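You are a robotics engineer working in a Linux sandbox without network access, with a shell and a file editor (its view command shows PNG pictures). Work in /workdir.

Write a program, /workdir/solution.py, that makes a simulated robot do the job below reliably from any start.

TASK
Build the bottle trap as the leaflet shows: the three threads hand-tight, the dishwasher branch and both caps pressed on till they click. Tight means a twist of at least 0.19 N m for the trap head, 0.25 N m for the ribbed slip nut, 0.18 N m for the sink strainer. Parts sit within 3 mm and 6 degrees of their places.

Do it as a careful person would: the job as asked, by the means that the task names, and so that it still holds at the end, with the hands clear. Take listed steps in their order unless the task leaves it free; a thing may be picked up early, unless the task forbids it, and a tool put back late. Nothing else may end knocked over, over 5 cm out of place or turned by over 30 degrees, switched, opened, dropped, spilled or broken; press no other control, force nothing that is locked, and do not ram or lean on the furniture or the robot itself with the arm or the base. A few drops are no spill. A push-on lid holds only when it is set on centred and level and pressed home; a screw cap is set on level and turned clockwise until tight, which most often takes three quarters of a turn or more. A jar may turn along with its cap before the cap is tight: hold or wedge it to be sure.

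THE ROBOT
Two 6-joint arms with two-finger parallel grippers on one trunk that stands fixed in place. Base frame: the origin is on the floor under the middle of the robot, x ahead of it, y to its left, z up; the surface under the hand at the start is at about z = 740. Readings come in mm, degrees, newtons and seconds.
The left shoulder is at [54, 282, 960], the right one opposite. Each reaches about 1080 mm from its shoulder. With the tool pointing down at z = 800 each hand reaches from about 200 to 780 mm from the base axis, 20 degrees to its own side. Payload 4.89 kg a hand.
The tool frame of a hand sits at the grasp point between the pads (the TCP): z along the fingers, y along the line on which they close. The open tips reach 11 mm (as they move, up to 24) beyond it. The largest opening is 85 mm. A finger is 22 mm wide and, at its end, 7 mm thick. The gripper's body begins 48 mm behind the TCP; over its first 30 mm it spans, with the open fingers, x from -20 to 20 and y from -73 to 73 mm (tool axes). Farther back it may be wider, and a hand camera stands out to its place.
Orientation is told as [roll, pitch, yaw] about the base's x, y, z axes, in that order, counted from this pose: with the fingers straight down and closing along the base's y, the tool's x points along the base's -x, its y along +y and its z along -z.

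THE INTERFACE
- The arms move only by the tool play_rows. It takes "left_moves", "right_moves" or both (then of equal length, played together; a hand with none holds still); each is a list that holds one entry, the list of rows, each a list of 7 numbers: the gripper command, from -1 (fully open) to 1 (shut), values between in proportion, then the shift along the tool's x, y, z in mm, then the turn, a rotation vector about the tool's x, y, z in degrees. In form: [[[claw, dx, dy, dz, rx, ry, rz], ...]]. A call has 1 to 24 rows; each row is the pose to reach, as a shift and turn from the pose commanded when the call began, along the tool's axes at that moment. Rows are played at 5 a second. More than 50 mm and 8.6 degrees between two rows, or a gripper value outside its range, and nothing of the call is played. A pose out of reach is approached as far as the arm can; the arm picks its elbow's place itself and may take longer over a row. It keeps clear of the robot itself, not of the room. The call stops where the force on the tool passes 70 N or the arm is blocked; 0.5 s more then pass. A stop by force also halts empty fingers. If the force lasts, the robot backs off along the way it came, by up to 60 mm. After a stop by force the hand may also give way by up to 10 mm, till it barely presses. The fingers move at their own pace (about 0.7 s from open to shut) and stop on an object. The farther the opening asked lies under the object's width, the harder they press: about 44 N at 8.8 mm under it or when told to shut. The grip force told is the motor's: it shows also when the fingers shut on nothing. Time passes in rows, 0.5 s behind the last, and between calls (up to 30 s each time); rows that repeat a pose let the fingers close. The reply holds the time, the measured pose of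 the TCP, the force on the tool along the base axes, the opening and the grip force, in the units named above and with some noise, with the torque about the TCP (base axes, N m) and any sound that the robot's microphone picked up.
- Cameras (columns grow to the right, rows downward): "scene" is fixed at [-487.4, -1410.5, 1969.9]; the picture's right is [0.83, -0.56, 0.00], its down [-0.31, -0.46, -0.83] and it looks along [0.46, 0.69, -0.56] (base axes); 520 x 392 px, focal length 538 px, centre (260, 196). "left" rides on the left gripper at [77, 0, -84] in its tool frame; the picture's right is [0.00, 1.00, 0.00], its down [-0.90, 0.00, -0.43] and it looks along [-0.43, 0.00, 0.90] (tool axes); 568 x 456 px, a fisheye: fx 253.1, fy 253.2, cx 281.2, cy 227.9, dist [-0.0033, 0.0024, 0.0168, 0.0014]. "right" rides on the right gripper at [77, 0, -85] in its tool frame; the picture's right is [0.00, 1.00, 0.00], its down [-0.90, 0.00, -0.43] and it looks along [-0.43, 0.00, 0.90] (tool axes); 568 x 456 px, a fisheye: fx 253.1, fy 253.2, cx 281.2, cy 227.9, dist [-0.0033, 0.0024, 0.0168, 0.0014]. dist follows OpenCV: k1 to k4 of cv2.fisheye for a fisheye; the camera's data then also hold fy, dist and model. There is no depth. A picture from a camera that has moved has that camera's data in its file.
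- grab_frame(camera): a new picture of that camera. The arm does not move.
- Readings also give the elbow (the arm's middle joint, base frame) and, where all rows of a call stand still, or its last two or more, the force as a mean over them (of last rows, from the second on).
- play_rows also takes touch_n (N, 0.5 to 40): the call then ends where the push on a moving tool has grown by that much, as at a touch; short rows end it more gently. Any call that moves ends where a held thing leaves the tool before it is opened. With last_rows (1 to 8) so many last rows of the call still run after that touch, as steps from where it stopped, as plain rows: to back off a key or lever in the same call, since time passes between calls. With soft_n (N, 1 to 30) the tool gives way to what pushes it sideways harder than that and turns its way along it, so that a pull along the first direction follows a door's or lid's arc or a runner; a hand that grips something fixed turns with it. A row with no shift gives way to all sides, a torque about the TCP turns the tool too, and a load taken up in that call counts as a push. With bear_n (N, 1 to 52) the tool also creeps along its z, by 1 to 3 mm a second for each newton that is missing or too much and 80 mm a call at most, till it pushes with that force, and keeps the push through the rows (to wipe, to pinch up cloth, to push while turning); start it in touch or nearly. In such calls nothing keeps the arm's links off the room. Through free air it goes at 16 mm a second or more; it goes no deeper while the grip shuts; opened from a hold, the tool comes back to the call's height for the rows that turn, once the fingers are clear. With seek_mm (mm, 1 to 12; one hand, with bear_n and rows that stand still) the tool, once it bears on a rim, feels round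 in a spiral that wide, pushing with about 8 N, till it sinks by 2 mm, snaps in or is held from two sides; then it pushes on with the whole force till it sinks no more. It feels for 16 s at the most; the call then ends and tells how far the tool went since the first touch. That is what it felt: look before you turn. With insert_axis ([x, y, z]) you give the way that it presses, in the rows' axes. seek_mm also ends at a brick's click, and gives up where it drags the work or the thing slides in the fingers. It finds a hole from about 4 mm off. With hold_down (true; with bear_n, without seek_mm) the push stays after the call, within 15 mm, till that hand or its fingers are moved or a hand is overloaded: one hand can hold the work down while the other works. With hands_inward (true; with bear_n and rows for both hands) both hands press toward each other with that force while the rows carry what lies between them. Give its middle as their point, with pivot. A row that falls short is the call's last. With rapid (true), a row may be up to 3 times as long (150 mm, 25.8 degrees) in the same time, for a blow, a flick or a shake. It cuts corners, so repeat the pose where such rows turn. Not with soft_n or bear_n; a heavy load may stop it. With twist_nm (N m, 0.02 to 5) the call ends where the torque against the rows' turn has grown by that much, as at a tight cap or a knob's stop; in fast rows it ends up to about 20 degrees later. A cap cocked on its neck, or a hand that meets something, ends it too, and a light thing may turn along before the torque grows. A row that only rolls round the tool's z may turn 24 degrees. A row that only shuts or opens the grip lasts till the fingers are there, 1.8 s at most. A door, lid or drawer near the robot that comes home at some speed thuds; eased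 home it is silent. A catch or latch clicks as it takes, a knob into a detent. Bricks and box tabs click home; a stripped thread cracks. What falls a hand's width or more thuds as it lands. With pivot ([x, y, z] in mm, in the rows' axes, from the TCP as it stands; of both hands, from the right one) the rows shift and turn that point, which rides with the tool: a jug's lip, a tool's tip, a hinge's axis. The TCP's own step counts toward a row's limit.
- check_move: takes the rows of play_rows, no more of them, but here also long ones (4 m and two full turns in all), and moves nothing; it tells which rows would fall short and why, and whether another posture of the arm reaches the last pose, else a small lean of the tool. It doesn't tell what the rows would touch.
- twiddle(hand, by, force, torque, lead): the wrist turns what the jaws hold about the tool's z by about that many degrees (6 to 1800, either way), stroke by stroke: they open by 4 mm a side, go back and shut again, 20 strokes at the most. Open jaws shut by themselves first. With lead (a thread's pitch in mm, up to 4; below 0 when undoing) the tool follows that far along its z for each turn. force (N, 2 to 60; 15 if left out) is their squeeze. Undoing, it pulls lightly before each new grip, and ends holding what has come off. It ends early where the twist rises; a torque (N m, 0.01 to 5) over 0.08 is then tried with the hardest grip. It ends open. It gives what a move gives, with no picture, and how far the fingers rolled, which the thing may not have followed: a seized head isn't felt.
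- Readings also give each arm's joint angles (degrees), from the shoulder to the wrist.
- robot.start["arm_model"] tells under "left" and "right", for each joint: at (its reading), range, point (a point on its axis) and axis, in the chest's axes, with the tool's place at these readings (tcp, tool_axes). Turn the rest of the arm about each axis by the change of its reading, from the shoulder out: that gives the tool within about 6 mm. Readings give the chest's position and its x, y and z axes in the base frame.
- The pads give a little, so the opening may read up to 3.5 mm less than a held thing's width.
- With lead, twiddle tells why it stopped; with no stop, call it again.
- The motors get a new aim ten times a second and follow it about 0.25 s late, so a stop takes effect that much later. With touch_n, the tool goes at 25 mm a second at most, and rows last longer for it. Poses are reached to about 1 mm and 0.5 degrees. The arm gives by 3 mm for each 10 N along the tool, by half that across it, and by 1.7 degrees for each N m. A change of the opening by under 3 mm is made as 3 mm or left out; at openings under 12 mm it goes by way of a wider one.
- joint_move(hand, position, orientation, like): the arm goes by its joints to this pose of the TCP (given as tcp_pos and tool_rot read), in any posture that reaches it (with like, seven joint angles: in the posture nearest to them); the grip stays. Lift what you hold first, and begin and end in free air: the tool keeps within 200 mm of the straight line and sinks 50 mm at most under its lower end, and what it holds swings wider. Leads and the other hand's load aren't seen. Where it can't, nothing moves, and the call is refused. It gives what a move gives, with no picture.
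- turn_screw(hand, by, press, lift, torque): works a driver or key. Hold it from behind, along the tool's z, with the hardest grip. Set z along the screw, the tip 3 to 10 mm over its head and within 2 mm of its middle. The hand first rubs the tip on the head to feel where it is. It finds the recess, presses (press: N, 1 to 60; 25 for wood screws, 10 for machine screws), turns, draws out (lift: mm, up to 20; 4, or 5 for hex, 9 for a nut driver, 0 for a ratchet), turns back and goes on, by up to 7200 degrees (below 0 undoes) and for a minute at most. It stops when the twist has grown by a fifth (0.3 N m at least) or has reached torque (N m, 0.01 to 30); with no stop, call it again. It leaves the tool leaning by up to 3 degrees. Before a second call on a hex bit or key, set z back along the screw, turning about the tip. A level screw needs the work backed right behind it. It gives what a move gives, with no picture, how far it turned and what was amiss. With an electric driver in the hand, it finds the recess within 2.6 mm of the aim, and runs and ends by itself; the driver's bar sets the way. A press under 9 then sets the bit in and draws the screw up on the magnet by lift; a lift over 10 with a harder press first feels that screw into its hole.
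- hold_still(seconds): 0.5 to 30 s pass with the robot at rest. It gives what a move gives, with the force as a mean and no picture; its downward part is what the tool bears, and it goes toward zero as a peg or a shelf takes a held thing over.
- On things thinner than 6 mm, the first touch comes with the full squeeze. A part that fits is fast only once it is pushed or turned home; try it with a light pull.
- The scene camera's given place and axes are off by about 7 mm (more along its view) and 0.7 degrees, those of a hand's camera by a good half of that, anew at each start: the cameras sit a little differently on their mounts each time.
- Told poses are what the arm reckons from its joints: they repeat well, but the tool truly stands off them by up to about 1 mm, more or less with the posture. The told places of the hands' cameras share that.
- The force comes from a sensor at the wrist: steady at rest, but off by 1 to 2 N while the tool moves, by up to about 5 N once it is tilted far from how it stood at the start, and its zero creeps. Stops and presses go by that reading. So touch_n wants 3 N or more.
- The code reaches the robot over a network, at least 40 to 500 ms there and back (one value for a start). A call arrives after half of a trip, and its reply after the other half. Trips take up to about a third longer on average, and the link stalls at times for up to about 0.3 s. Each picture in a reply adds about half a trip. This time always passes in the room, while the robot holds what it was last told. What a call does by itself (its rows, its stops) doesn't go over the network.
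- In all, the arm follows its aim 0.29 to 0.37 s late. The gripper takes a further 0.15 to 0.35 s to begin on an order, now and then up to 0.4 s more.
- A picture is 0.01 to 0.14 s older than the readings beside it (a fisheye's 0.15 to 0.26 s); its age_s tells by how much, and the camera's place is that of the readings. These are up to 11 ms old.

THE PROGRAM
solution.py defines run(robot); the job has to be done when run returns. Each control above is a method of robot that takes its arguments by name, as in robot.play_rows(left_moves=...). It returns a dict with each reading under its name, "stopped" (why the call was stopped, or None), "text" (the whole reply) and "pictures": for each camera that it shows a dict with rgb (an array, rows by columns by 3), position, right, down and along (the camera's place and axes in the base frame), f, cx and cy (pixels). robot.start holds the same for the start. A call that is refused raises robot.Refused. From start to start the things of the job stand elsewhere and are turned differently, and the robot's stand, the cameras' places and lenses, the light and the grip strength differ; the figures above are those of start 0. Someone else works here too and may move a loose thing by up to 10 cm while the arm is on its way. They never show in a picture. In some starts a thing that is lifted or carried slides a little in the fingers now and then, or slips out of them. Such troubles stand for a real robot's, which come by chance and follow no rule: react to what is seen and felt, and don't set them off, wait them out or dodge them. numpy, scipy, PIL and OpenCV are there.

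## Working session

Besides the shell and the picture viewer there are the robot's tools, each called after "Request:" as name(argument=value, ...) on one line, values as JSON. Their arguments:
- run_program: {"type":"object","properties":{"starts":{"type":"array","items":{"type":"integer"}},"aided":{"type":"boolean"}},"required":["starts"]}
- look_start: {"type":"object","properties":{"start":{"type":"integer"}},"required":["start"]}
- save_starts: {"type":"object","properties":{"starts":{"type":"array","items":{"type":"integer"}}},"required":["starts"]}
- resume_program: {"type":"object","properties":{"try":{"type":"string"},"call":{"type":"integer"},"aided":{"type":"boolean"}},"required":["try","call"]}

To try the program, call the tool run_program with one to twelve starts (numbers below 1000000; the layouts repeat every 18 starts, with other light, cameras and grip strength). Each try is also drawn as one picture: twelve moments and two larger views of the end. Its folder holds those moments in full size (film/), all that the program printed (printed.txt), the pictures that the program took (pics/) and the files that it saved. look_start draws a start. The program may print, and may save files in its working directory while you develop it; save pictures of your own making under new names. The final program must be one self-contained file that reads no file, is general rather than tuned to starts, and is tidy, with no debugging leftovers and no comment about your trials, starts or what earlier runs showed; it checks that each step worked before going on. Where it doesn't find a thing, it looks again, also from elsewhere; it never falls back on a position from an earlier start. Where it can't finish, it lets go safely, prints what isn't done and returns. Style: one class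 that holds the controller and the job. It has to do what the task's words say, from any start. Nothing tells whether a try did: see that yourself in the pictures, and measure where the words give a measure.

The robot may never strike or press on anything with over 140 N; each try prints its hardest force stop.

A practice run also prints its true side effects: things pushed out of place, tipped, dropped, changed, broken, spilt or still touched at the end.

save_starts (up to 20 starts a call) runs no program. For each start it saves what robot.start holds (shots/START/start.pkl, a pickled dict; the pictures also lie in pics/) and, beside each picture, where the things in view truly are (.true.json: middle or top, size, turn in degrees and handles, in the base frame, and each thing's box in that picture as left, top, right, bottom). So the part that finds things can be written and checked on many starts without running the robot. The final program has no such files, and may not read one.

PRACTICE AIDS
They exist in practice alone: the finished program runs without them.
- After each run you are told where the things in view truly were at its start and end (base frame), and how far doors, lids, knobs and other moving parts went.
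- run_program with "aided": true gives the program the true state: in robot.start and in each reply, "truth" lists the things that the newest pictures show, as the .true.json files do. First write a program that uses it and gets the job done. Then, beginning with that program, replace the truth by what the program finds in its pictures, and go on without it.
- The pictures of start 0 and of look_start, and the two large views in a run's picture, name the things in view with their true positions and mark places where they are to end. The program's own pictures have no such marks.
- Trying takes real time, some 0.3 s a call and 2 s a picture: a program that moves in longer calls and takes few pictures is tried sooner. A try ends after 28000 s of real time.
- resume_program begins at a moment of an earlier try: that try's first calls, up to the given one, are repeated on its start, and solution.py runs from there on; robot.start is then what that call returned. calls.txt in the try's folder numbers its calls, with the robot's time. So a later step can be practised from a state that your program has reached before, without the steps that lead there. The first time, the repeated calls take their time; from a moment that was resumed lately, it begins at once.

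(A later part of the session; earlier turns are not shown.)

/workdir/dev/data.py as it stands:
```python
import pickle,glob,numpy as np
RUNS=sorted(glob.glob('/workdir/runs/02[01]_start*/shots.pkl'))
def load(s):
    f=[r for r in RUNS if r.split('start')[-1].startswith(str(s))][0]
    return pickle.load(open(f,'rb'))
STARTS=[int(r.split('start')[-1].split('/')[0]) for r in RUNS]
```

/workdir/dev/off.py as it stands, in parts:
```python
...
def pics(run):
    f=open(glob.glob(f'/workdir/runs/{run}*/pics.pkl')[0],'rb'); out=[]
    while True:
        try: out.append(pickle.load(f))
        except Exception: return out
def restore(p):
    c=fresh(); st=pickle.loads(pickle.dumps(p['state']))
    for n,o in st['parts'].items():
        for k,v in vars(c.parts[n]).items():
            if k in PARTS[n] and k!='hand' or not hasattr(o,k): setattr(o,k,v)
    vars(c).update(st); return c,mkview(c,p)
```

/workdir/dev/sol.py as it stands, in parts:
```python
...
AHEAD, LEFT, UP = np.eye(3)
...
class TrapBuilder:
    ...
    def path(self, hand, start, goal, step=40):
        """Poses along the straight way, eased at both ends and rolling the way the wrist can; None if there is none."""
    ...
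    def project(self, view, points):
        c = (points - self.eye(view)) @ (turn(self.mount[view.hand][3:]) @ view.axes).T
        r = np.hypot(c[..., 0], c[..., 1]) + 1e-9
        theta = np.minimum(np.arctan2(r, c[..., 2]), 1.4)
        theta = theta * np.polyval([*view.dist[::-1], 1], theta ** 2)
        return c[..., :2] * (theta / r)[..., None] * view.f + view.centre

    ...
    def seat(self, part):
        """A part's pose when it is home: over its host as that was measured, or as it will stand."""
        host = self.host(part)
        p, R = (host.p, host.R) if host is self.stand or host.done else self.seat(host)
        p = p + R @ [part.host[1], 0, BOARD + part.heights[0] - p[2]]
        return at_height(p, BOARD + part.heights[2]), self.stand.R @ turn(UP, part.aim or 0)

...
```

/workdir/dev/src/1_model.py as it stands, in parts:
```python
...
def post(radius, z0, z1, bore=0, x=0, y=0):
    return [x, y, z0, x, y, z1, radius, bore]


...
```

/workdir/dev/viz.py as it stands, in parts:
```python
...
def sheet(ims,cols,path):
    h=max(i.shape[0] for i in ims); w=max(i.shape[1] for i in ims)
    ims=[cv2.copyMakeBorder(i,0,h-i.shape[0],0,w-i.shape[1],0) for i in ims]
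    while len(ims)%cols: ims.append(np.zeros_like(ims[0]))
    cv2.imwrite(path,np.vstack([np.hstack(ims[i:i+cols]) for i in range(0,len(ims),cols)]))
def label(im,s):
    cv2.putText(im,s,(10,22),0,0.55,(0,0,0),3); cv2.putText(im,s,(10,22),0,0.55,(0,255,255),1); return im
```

View /tmp/a.png

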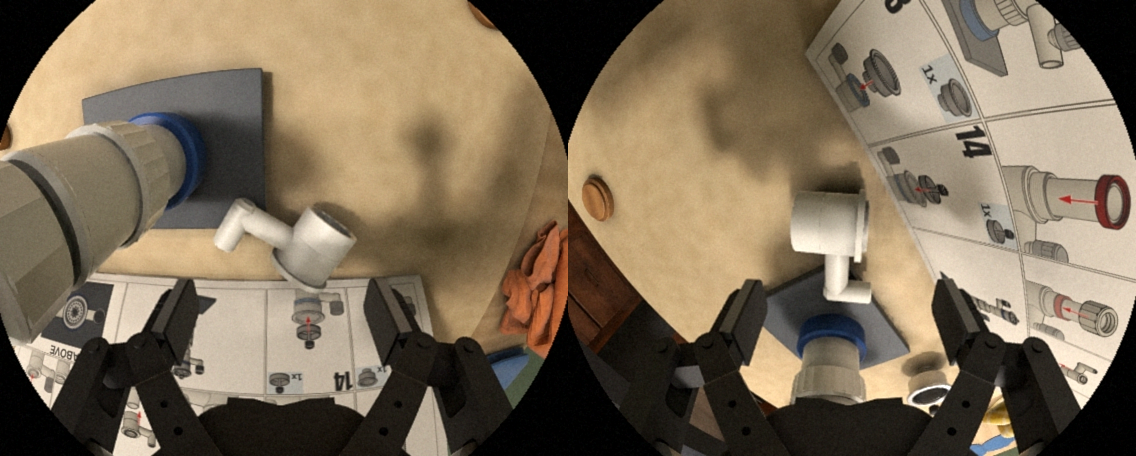

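```bash
cd /workdir && for d in runs/030_start*; do echo "-- $d"; awk '/^== /{p=($0~/branch/)} p' $d/log.txt | grep -v "^==\|located\|put down" | cut -c1-130 | head -9; done
```

```text
-- runs/030_start216
  grip room=18 slant=0 w=47.8 g=47.5/29.6 F=0.3,0.1,-0.7
  lineup held d=-0.2,0.7,0.0 tilt=0.0 true d=-0,1,1 t0 seat d=0.1,0.5 sup=0.75,0.71,0.70,0.75 tint=0.55
  lowered z=172.9 want 173.2 touch F=0.0,-0.4,-0.2 
  push False False tips=207.6
  push True False tips=215.3
   STOP 499 stopped in row 7 (right hand): the held thing left the tool; the commanded pose is now the measured one
!! The dishwasher branch: it slipped out of the fingers.
  inspect False d=0.9,-0.5,1.2 t=2.7 sup=0.79 tint=0.91 err=-0.5,0.2,0.0 t0/3 y98.5/-82.0 [921.0, 980.0]
!! The dishwasher branch is not home yet.
-- runs/030_start217
  grip room=20 slant=0 w=47.8 g=47.9/29.1 F=0.0,0.1,1.2
  lineup held d=0.6,-0.3,0.0 tilt=0.0 true d=1,1,0 t0 seat d=0.5,0.3 sup=0.82,0.69,0.73,0.81 tint=0.28
  lowered z=173.7 want 173.2 touch F=0.4,0.4,2.0 
  push False False tips=208.1
  push True True tips=215.8
  inspect True d=0.5,-0.2,0.1 t=0.1 sup=0.72 tint=0.87 err=0.7,0.4,0.0 t0/0 y92.9/-87.0 [924.0, 978.0]
-- runs/030_start220
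  grip room=20 slant=0 w=47.8 g=47.9/29.6 F=-0.2,0.0,0.7
  lineup held d=-0.4,1.0,0.0 tilt=0.0 true d=1,0,-0 t1 seat d=-0.3,0.3 sup=0.73,0.69,0.75,0.78 tint=0.06
  lowered z=173.6 want 173.2 touch F=-0.5,-0.9,1.3 
  push True True tips=211.3
  inspect True d=0.6,-0.2,0.5 t=0.3 sup=0.67 tint=0.67 err=0.3,0.9,0.1 t0/0 y92.6/-88.0 [924.0, 978.0]
-- runs/030_start221
  grip room=20 slant=0 w=47.8 g=48.1/34.6 F=0.1,-0.3,1.2
  lineup held d=-0.3,1.5,-0.0 tilt=0.0 true d=-0,-1,0 t1 seat d=0.5,0.0 sup=0.71,0.70,0.74,0.78 tint=0.14
  lowered z=173.5 want 173.2 touch F=-0.1,-0.5,0.5 
  push True True tips=211.6
  inspect True d=-0.1,0.1,0.1 t=0.3 sup=0.65 tint=0.81 err=-1.1,-0.4,0.0 t0/0 y92.8/-87.0 [924.0, 978.0]
-- runs/030_start222
  grip room=16 slant=0 w=47.8 g=47.5/27.0 F=-0.5,-0.8,1.1
  lineup held d=-0.0,-0.1,0.0 tilt=0.0 true d=1,-0,0 t0 seat d=0.6,0.4 sup=0.71,0.66,0.73,0.85 tint=0.27
  lowered z=173.6 want 173.2 touch F=0.1,-0.6,1.0 
  push True True tips=211.4
  inspect True d=-0.1,-0.4,0.2 t=0.5 sup=0.72 tint=0.83 err=-0.2,-0.2,0.0 t0/0 y92.0/-88.0 [924.0, 978.0]
-- runs/030_start223
  grip room=20 slant=0 w=47.8 g=48.1/35.2 F=0.5,-0.3,1.4
  lineup held d=-0.3,0.1,0.0 tilt=0.0 true d=-1,0,1 t0 seat d=0.3,0.6 sup=0.73,0.68,0.66,0.74 tint=0.13
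  lowered z=173.9 want 173.2 touch F=0.1,-1.4,1.6 
  push True True tips=212.1
  inspect True d=0.5,-0.4,0.1 t=0.3 sup=0.76 tint=0.84 err=0.5,-0.2,0.0 t0/0 y92.3/-87.0 [924.0, 978.0]
-- runs/030_start224
-- runs/030_start225
  grip room=20 slant=0 w=47.8 g=48.1/29.1 F=-1.1,0.3,0.1
  lineup held d=-0.4,0.3,0.0 tilt=0.0 true d=1,0,0 t0 seat d=0.5,-0.3 sup=0.77,0.72,0.75,0.78 tint=0.42
  lowered z=172.1 want 173.2 touch F=0.2,-0.6,0.8 
  push False False tips=205.0
  push True False tips=215.5
   STOP 488 stopped in row 7 (right hand): the held thing left the tool; the commanded pose is now the measured one
   HEARD 488 : thud
!! The dishwasher branch: it slipped out of the fingers.
!! The dishwasher branch: it is not on the trap.
-- runs/030_start226
  grip room=20 slant=0 w=47.8 g=48.0/31.3 F=0.3,-0.7,0.9
  lineup held d=-0.3,0.7,0.0 tilt=0.0 true d=0,-1,1 t0 seat d=0.4,0.0 sup=0.74,0.67,0.74,0.79 tint=0.16
  lowered z=173.8 want 173.2 touch F=-0.2,-0.7,0.9 
  push True True tips=211.7
  inspect True d=-0.0,-0.5,0.3 t=0.2 sup=0.71 tint=0.91 err=-1.3,0.1,0.0 t0/0 y92.3/-88.0 [924.0, 978.0]
-- runs/030_start229
  grip room=17 slant=0 w=47.8 g=47.7/27.9 F=-0.4,0.6,1.2
  lineup held d=-0.3,0.2,0.0 tilt=0.0 true d=-1,0,1 t0 seat d=-0.1,0.3 sup=0.73,0.67,0.68,0.78 tint=0.13
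  lowered z=174.1 want 173.2 touch F=-0.5,0.0,1.4 
  push True True tips=211.7
  inspect True d=1.1,0.2,0.6 t=0.5 sup=0.67 tint=0.85 err=0.7,-0.0,0.1 t0/0 y93.4/-86.0 [924.0, 978.0]
-- runs/030_start232
  grip room=20 slant=0 w=47.8 g=48.1/28.1 F=0.1,0.9,1.1
  lineup held d=-0.1,0.6,0.0 tilt=0.0 true d=-0,1,1 t0 seat d=0.4,0.4 sup=0.76,0.64,0.74,0.81 tint=0.17
  lowered z=174.1 want 173.2 touch F=0.2,1.3,1.4 
  push False False tips=208.2
  push True True tips=215.7
  inspect True d=0.8,-0.2,0.5 t=0.1 sup=0.69 tint=0.89 err=0.5,-0.6,0.1 t0/0 y92.7/-87.0 [924.0, 978.0]
-- runs/030_start233
  grip room=20 slant=0 w=47.8 g=47.9/33.8 F=0.5,-0.7,0.7
  lineup held d=0.2,-0.4,0.0 tilt=0.0 true d=1,1,1 t1 seat d=-0.4,-0.3 sup=0.77,0.74,0.73,0.82 tint=0.22
  lowered z=174.3 want 173.2 touch F=0.6,-0.3,0.7 
  push True True tips=211.9
  inspect True d=0.3,-0.4,0.4 t=0.4 sup=0.74 tint=0.79 err=0.7,0.6,0.1 t0/0 y92.4/-88.0 [924.0, 978.0]
```

```bash
cd /workdir && for d in runs/030_start{216,225,233,217,232}; do echo "-- $d"; awk '/^== /{p=($0~/tube/)} p' $d/log.txt | grep -v "^==\|grip\|lineup\|HEARD\|STOP" | cut -c1-130 | head -14; done; grep -l "lean\|t9[0-9]/" /dev/null; for d in runs/0[23]*; do [ -f $d/log.txt ] && echo $d $(awk '/^== /{p=($0~/tube/)} p' $d/log.txt | grep located | sed 's/.* t//' | tr '\n' ' ') "|" $(awk '/^== /{p=($0~/branch/)} p' $d/log.txt | grep push | head -2| cut -c7-18 | tr '\n' ' '); done 2>/dev/null | grep "Tr\|Fa"
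```

```text
-- runs/030_start216
  located q=0.83+0.80 err=0.2,-0.8,0.1 t90/90
  put down dip tube -150,-15,0 lean 0 dz=-0.3
  located q=0.79+0.89 err=-0.4,0.4,0.6 t0/180
  lowered z=25.0 want 25 touch F=0.5,0.3,-0.1 
  inspect True d=1.0,1.3,0.4 t=0.5 sup=0.78 tint=0.67 err=-0.1,0.2,0.5 t0/180 [777.0, 942.0]
-- runs/030_start225
  located q=0.79+0.82 err=0.2,0.4,0.1 t90/90
  put down dip tube -150,-15,-0 lean 0 dz=0.2
  located q=0.59+0.87 err=0.6,0.7,0.7 t0/180
  lowered z=25.8 want 25 touch F=0.2,0.8,0.7 
  inspect True d=1.0,1.2,0.1 t=0.3 sup=0.75 tint=0.61 err=0.5,0.9,0.5 t0/180 [777.0, 942.0]
-- runs/030_start233
  located q=0.72+0.79 err=0.7,-0.3,0.7 t0/0
  put down dip tube 31,-195,-0 lean 0 dz=-0.0
  located q=0.51+0.87 err=0.6,0.4,0.7 t0/0
!! The dip tube: it slipped out of the fingers.
  located q=0.51+0.79 err=0.5,0.7,1.0 t0/0
!! The dip tube: it slipped out of the fingers.
  located q=0.44+0.80 err=0.1,-0.0,0.9 t0/0
  lowered z=25.3 want 25 touch F=0.2,-0.2,0.6 
  inspect True d=0.3,1.0,0.9 t=0.6 sup=0.81 tint=0.55 err=0.1,-0.0,0.6 t0/0 [777.0, 942.0]
-- runs/030_start217
  located q=0.72+0.88 err=0.9,0.0,0.3 t0/0
  lowered z=24.3 want 25 touch F=0.2,0.4,1.0 
  inspect True d=1.0,0.3,-0.1 t=0.2 sup=0.85 tint=0.62 err=1.5,0.0,0.5 t0/0 [777.0, 942.0]
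-- runs/030_start232
  located q=0.48+0.83 err=0.3,-0.4,0.7 t0/0
  lowered z=25.3 want 25 touch F=0.3,1.3,1.2 
  inspect True d=0.3,1.0,0.5 t=0.2 sup=0.72 tint=0.68 err=0.2,0.0,0.5 t0/0 [777.0, 942.0]
runs/023_start185 0/0 | True tips=2
runs/023_start194 0/0 0/0 0/0 | True tips=2
runs/026_start200 0/0 | False tips=
runs/026_start201 0/0 | True tips=2
runs/026_start210 0/0 | True tips=2
runs/029_start200 | False False True True t
runs/030_start216 90/90 0/180 | False False True False
runs/030_start217 0/0 | False False True True t
runs/030_start220 0/0 | True True t
runs/030_start221 0/0 | True True t
runs/030_start222 0/0 0/0 | True True t
runs/030_start223 0/0 | True True t
runs/030_start225 90/90 0/180 | False False True False
runs/030_start226 0/0 | True True t
runs/030_start229 0/0 | True True t
runs/030_start232 0/0 | False False True True t
runs/030_start233 0/0 0/0 0/0 0/0 | True True t
```

```bash
cd /workdir && cat > /tmp/t3.py <<'E'
import sys; sys.path.insert(0,"/workdir/dev")
from off import *
ims=[]
for run in ('030_start216','030_start225'):
    P=pics(run); k0=[i for i,p in enumerate(P) if p['tag']=='dip tube'][0]
    print(P[k0]['T']['dip tube'])
    for p in P[k0:k0+3]:
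        c,v=restore(p); part=c.parts['dip tube']
        print(np.round(part.p),np.round(part.R[:,2],2))
        q=c.project(v,part.p+part.R[:,2]*82); k=2.0; M=np.array([[k,0,300-k*q[0]],[0,k,300-k*q[1]]])
        ims.append(cv2.warpAffine(v.rgb[...,::-1],M,(600,600),flags=cv2.INTER_CUBIC))
sheet(ims,3,'/tmp/a.png')
E
OMP_NUM_THREADS=1 python /tmp/t3.py
```

```text
{'name': 'dip tube', 'centre': [540.0, -320.0, 756.0], 'size': [32.0, 32.0, 165.0], 'yaw': -180.0, 'tilt': 90, 'foot_top_z': [737.0, 775.0]}
[ 539. -403.  755.] [0.   1.   0.01]
[ 539. -403.  755.] [0.   1.   0.01]
[ 540. -403.  756.] [ 0.  1. -0.]
{'name': 'dip tube', 'centre': [813.0, -454.0, 756.0], 'size': [32.0, 32.0, 165.0], 'yaw': -179.0, 'tilt': 90, 'foot_top_z': [733.0, 778.0]}
[ 814. -536.  755.] [-0.02  1.    0.01]
[ 814. -536.  755.] [-0.02  1.    0.01]
[ 815. -536.  756.] [-0.02  1.    0.01]
```

View /tmp/a.png

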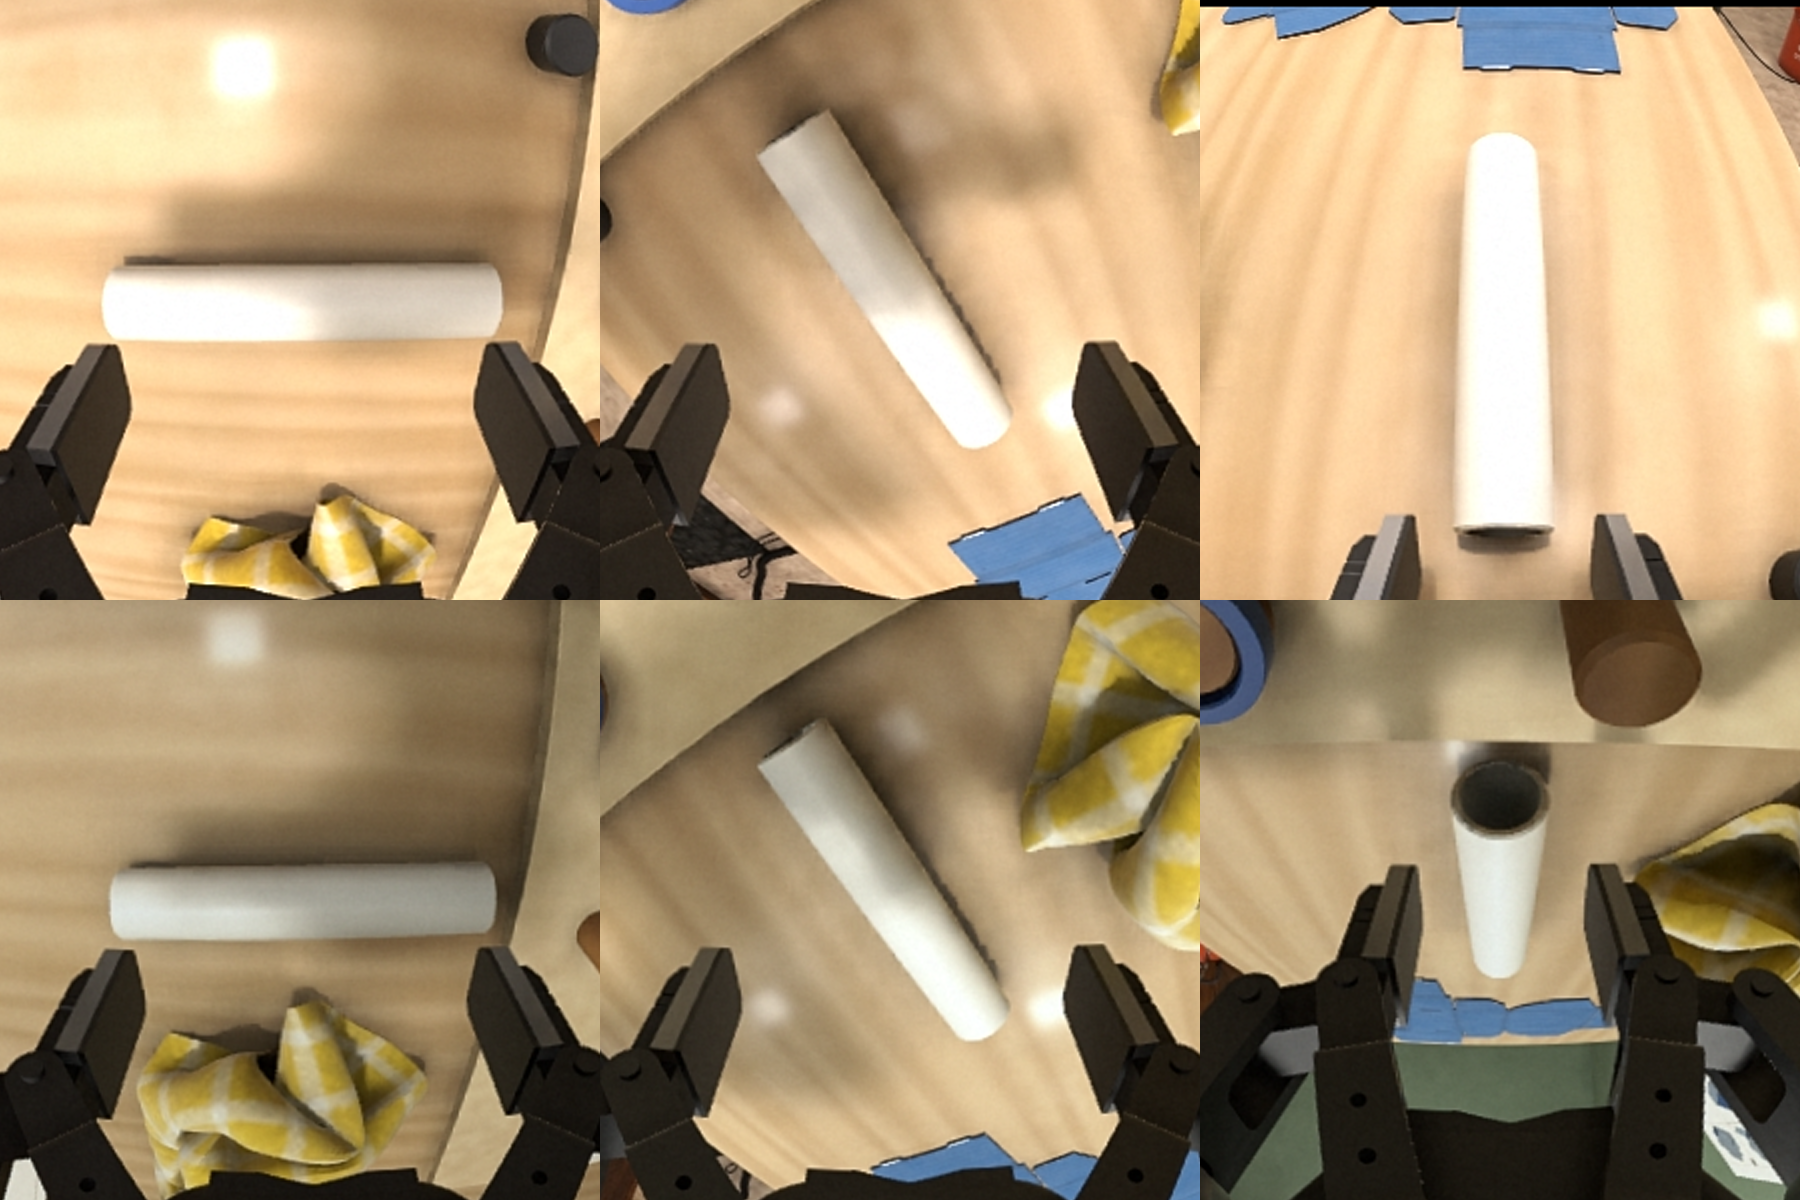

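```bash
cd /workdir && cat > /tmp/t3.py <<'E'
import sys; sys.path.insert(0,"/workdir/dev")
from off import *
ims=[]
for run in ('030_start216','030_start225','030_start217','030_start232'):
    P=pics(run); K=[i for i,p in enumerate(P) if p['tag']=='dip tube']
    for k in K[-6:-3]+K[-2:]:
        p=P[k]; c,v=restore(p); part=c.parts['dip tube']
        top=part.p+part.R[:,2]*165 if not part.on else c.seat(part)[0]+165*UP
        q=c.project(v,top); s=5.0; M=np.array([[s,0,190-s*q[0]],[0,s,170-s*q[1]]])
        ims.append(label(cv2.warpAffine(v.rgb[...,::-1],M,(380,380),flags=cv2.INTER_CUBIC),run[-3:]+' '+p['where'][-1]))
sheet(ims,5,'/tmp/a.png')
E
OMP_NUM_THREADS=1 python /tmp/t3.py
```

```text
(no output)
```

View /tmp/a.png

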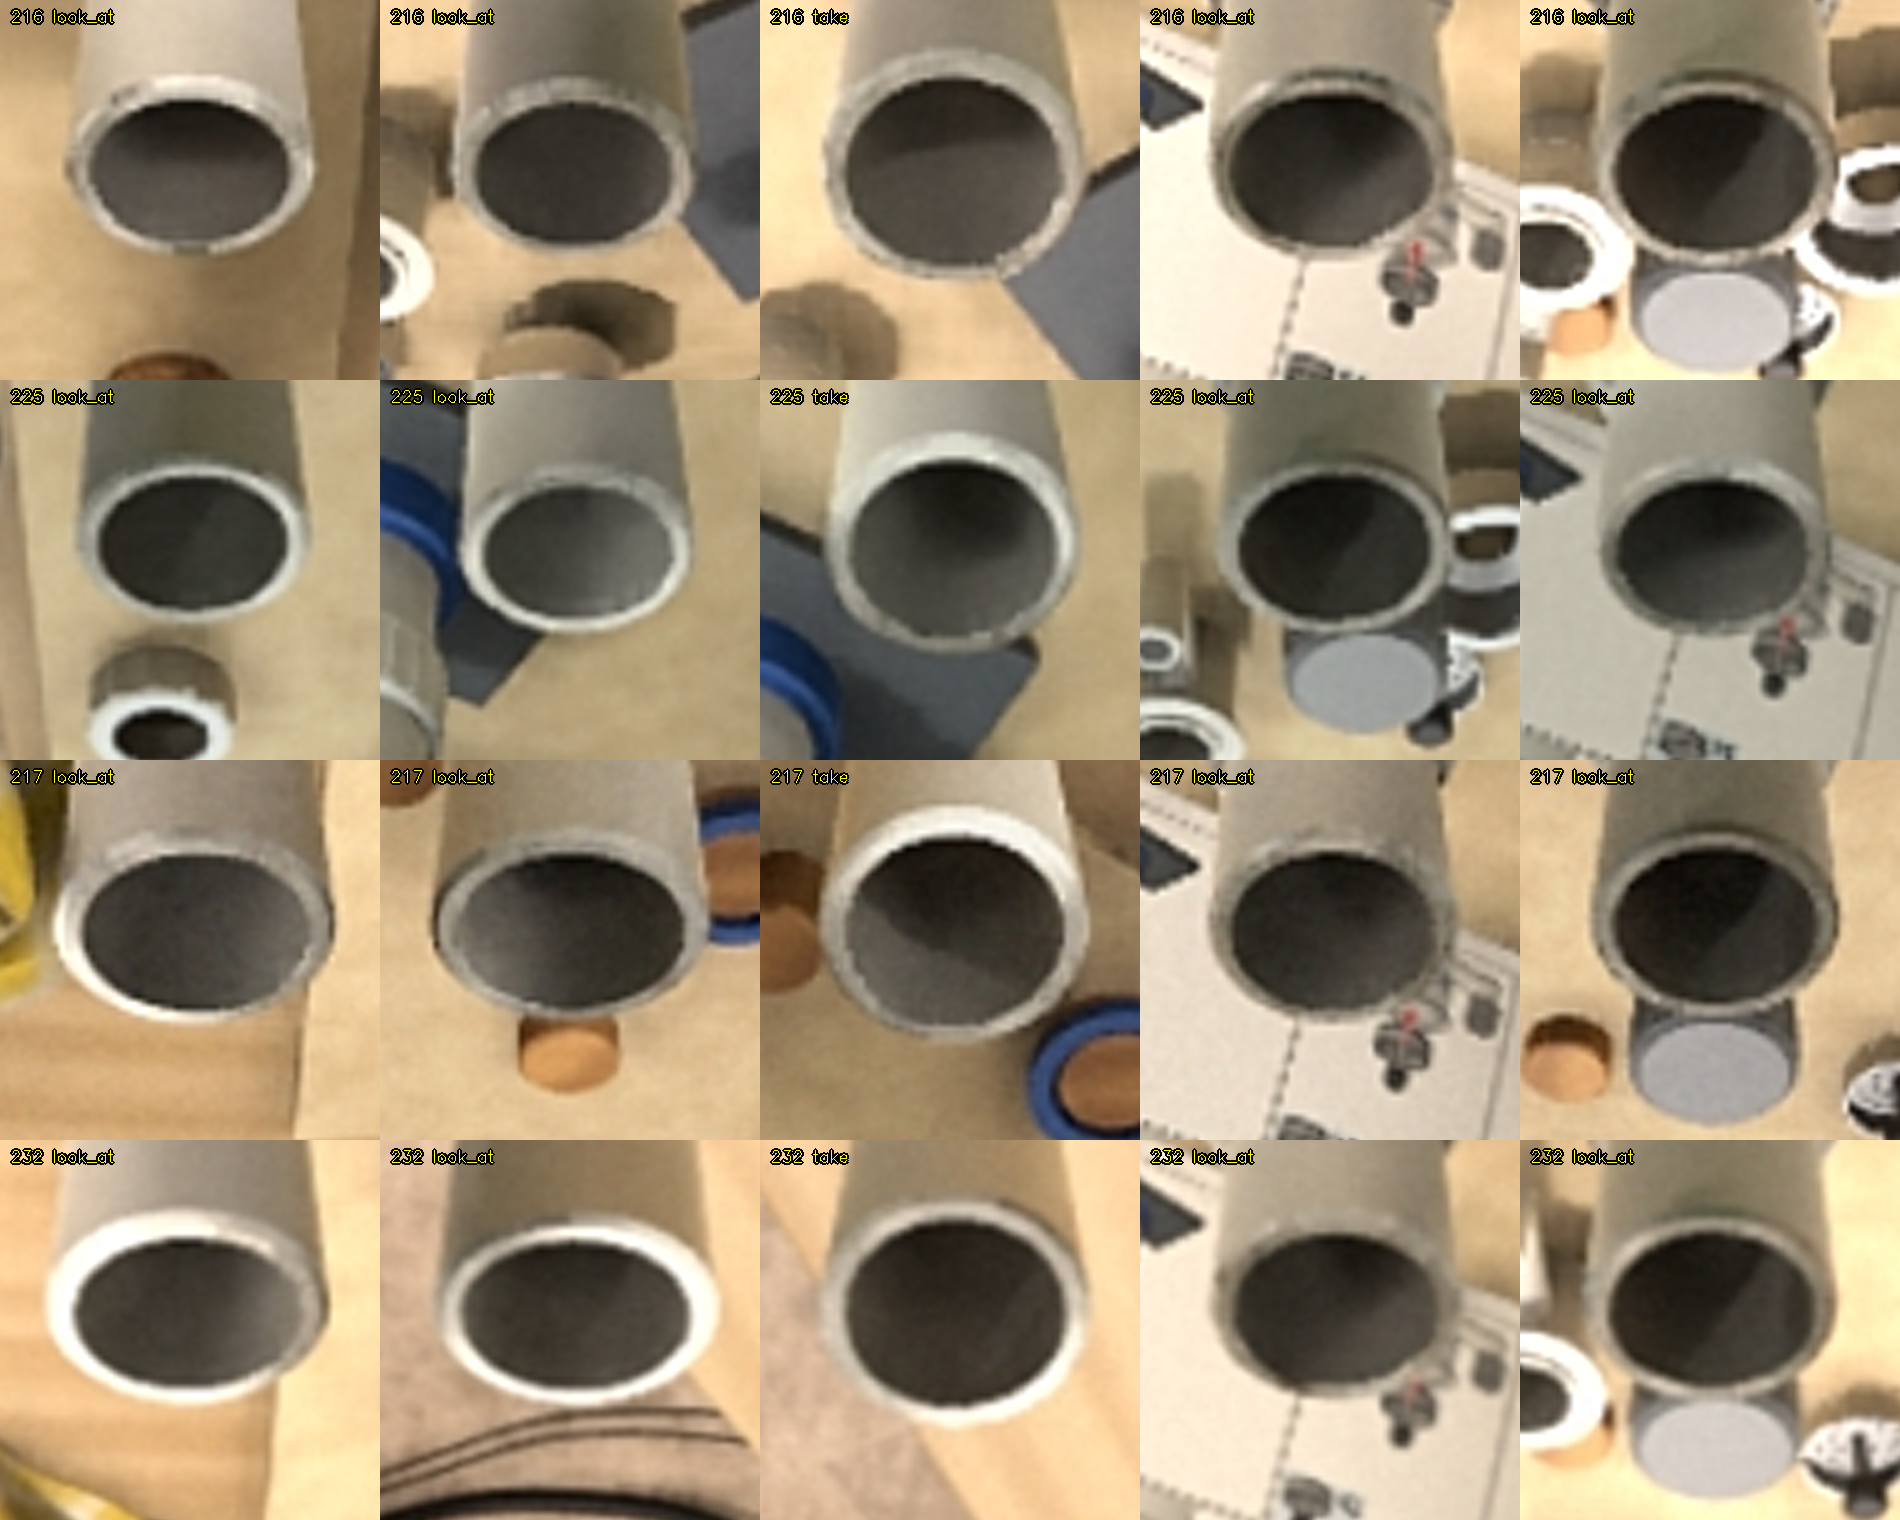

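```bash
cd /workdir && cat > /tmp/t3.py <<'E'
import sys; sys.path.insert(0,"/workdir/dev")
from off import *
ims=[]
for run in ('030_start216','030_start225','030_start217','030_start232','030_start221','030_start222'):
    P=pics(run); K=[i for i,p in enumerate(P) if p['tag']=='dip tube' and (p['where'][-1] in('take','line_up'))]
    for k in K[-2:]:
        p=P[k]; c,v=restore(p); part=c.parts['dip tube']
        if p['where'][-1]=='take': pp,R=part.p,part.R
        else: h=c.held[p['hand']]; pp,R=v.tcp+v.R@h.p,v.R@h.R
        top=pp+R[:,2]*165
        cap=Record(rods=np.array([post(16,0,165,13)],float))
        q=c.project(v,top); s=7.0; M=np.array([[s,0,330-s*q[0]],[0,s,240-s*q[1]]])
        if p['where'][-1]=='take': continue
        im=v.rgb[...,::-1].astype(np.float32)
        ims.append(label(cv2.warpAffine(im,M,(660,520),flags=cv2.INTER_LANCZOS4).clip(0,255).astype(np.uint8),run[-3:]+' '+p['where'][-1]))
sheet(ims,3,'/tmp/a.png')
E
OMP_NUM_THREADS=1 python /tmp/t3.py
```

```text
(no output)
```

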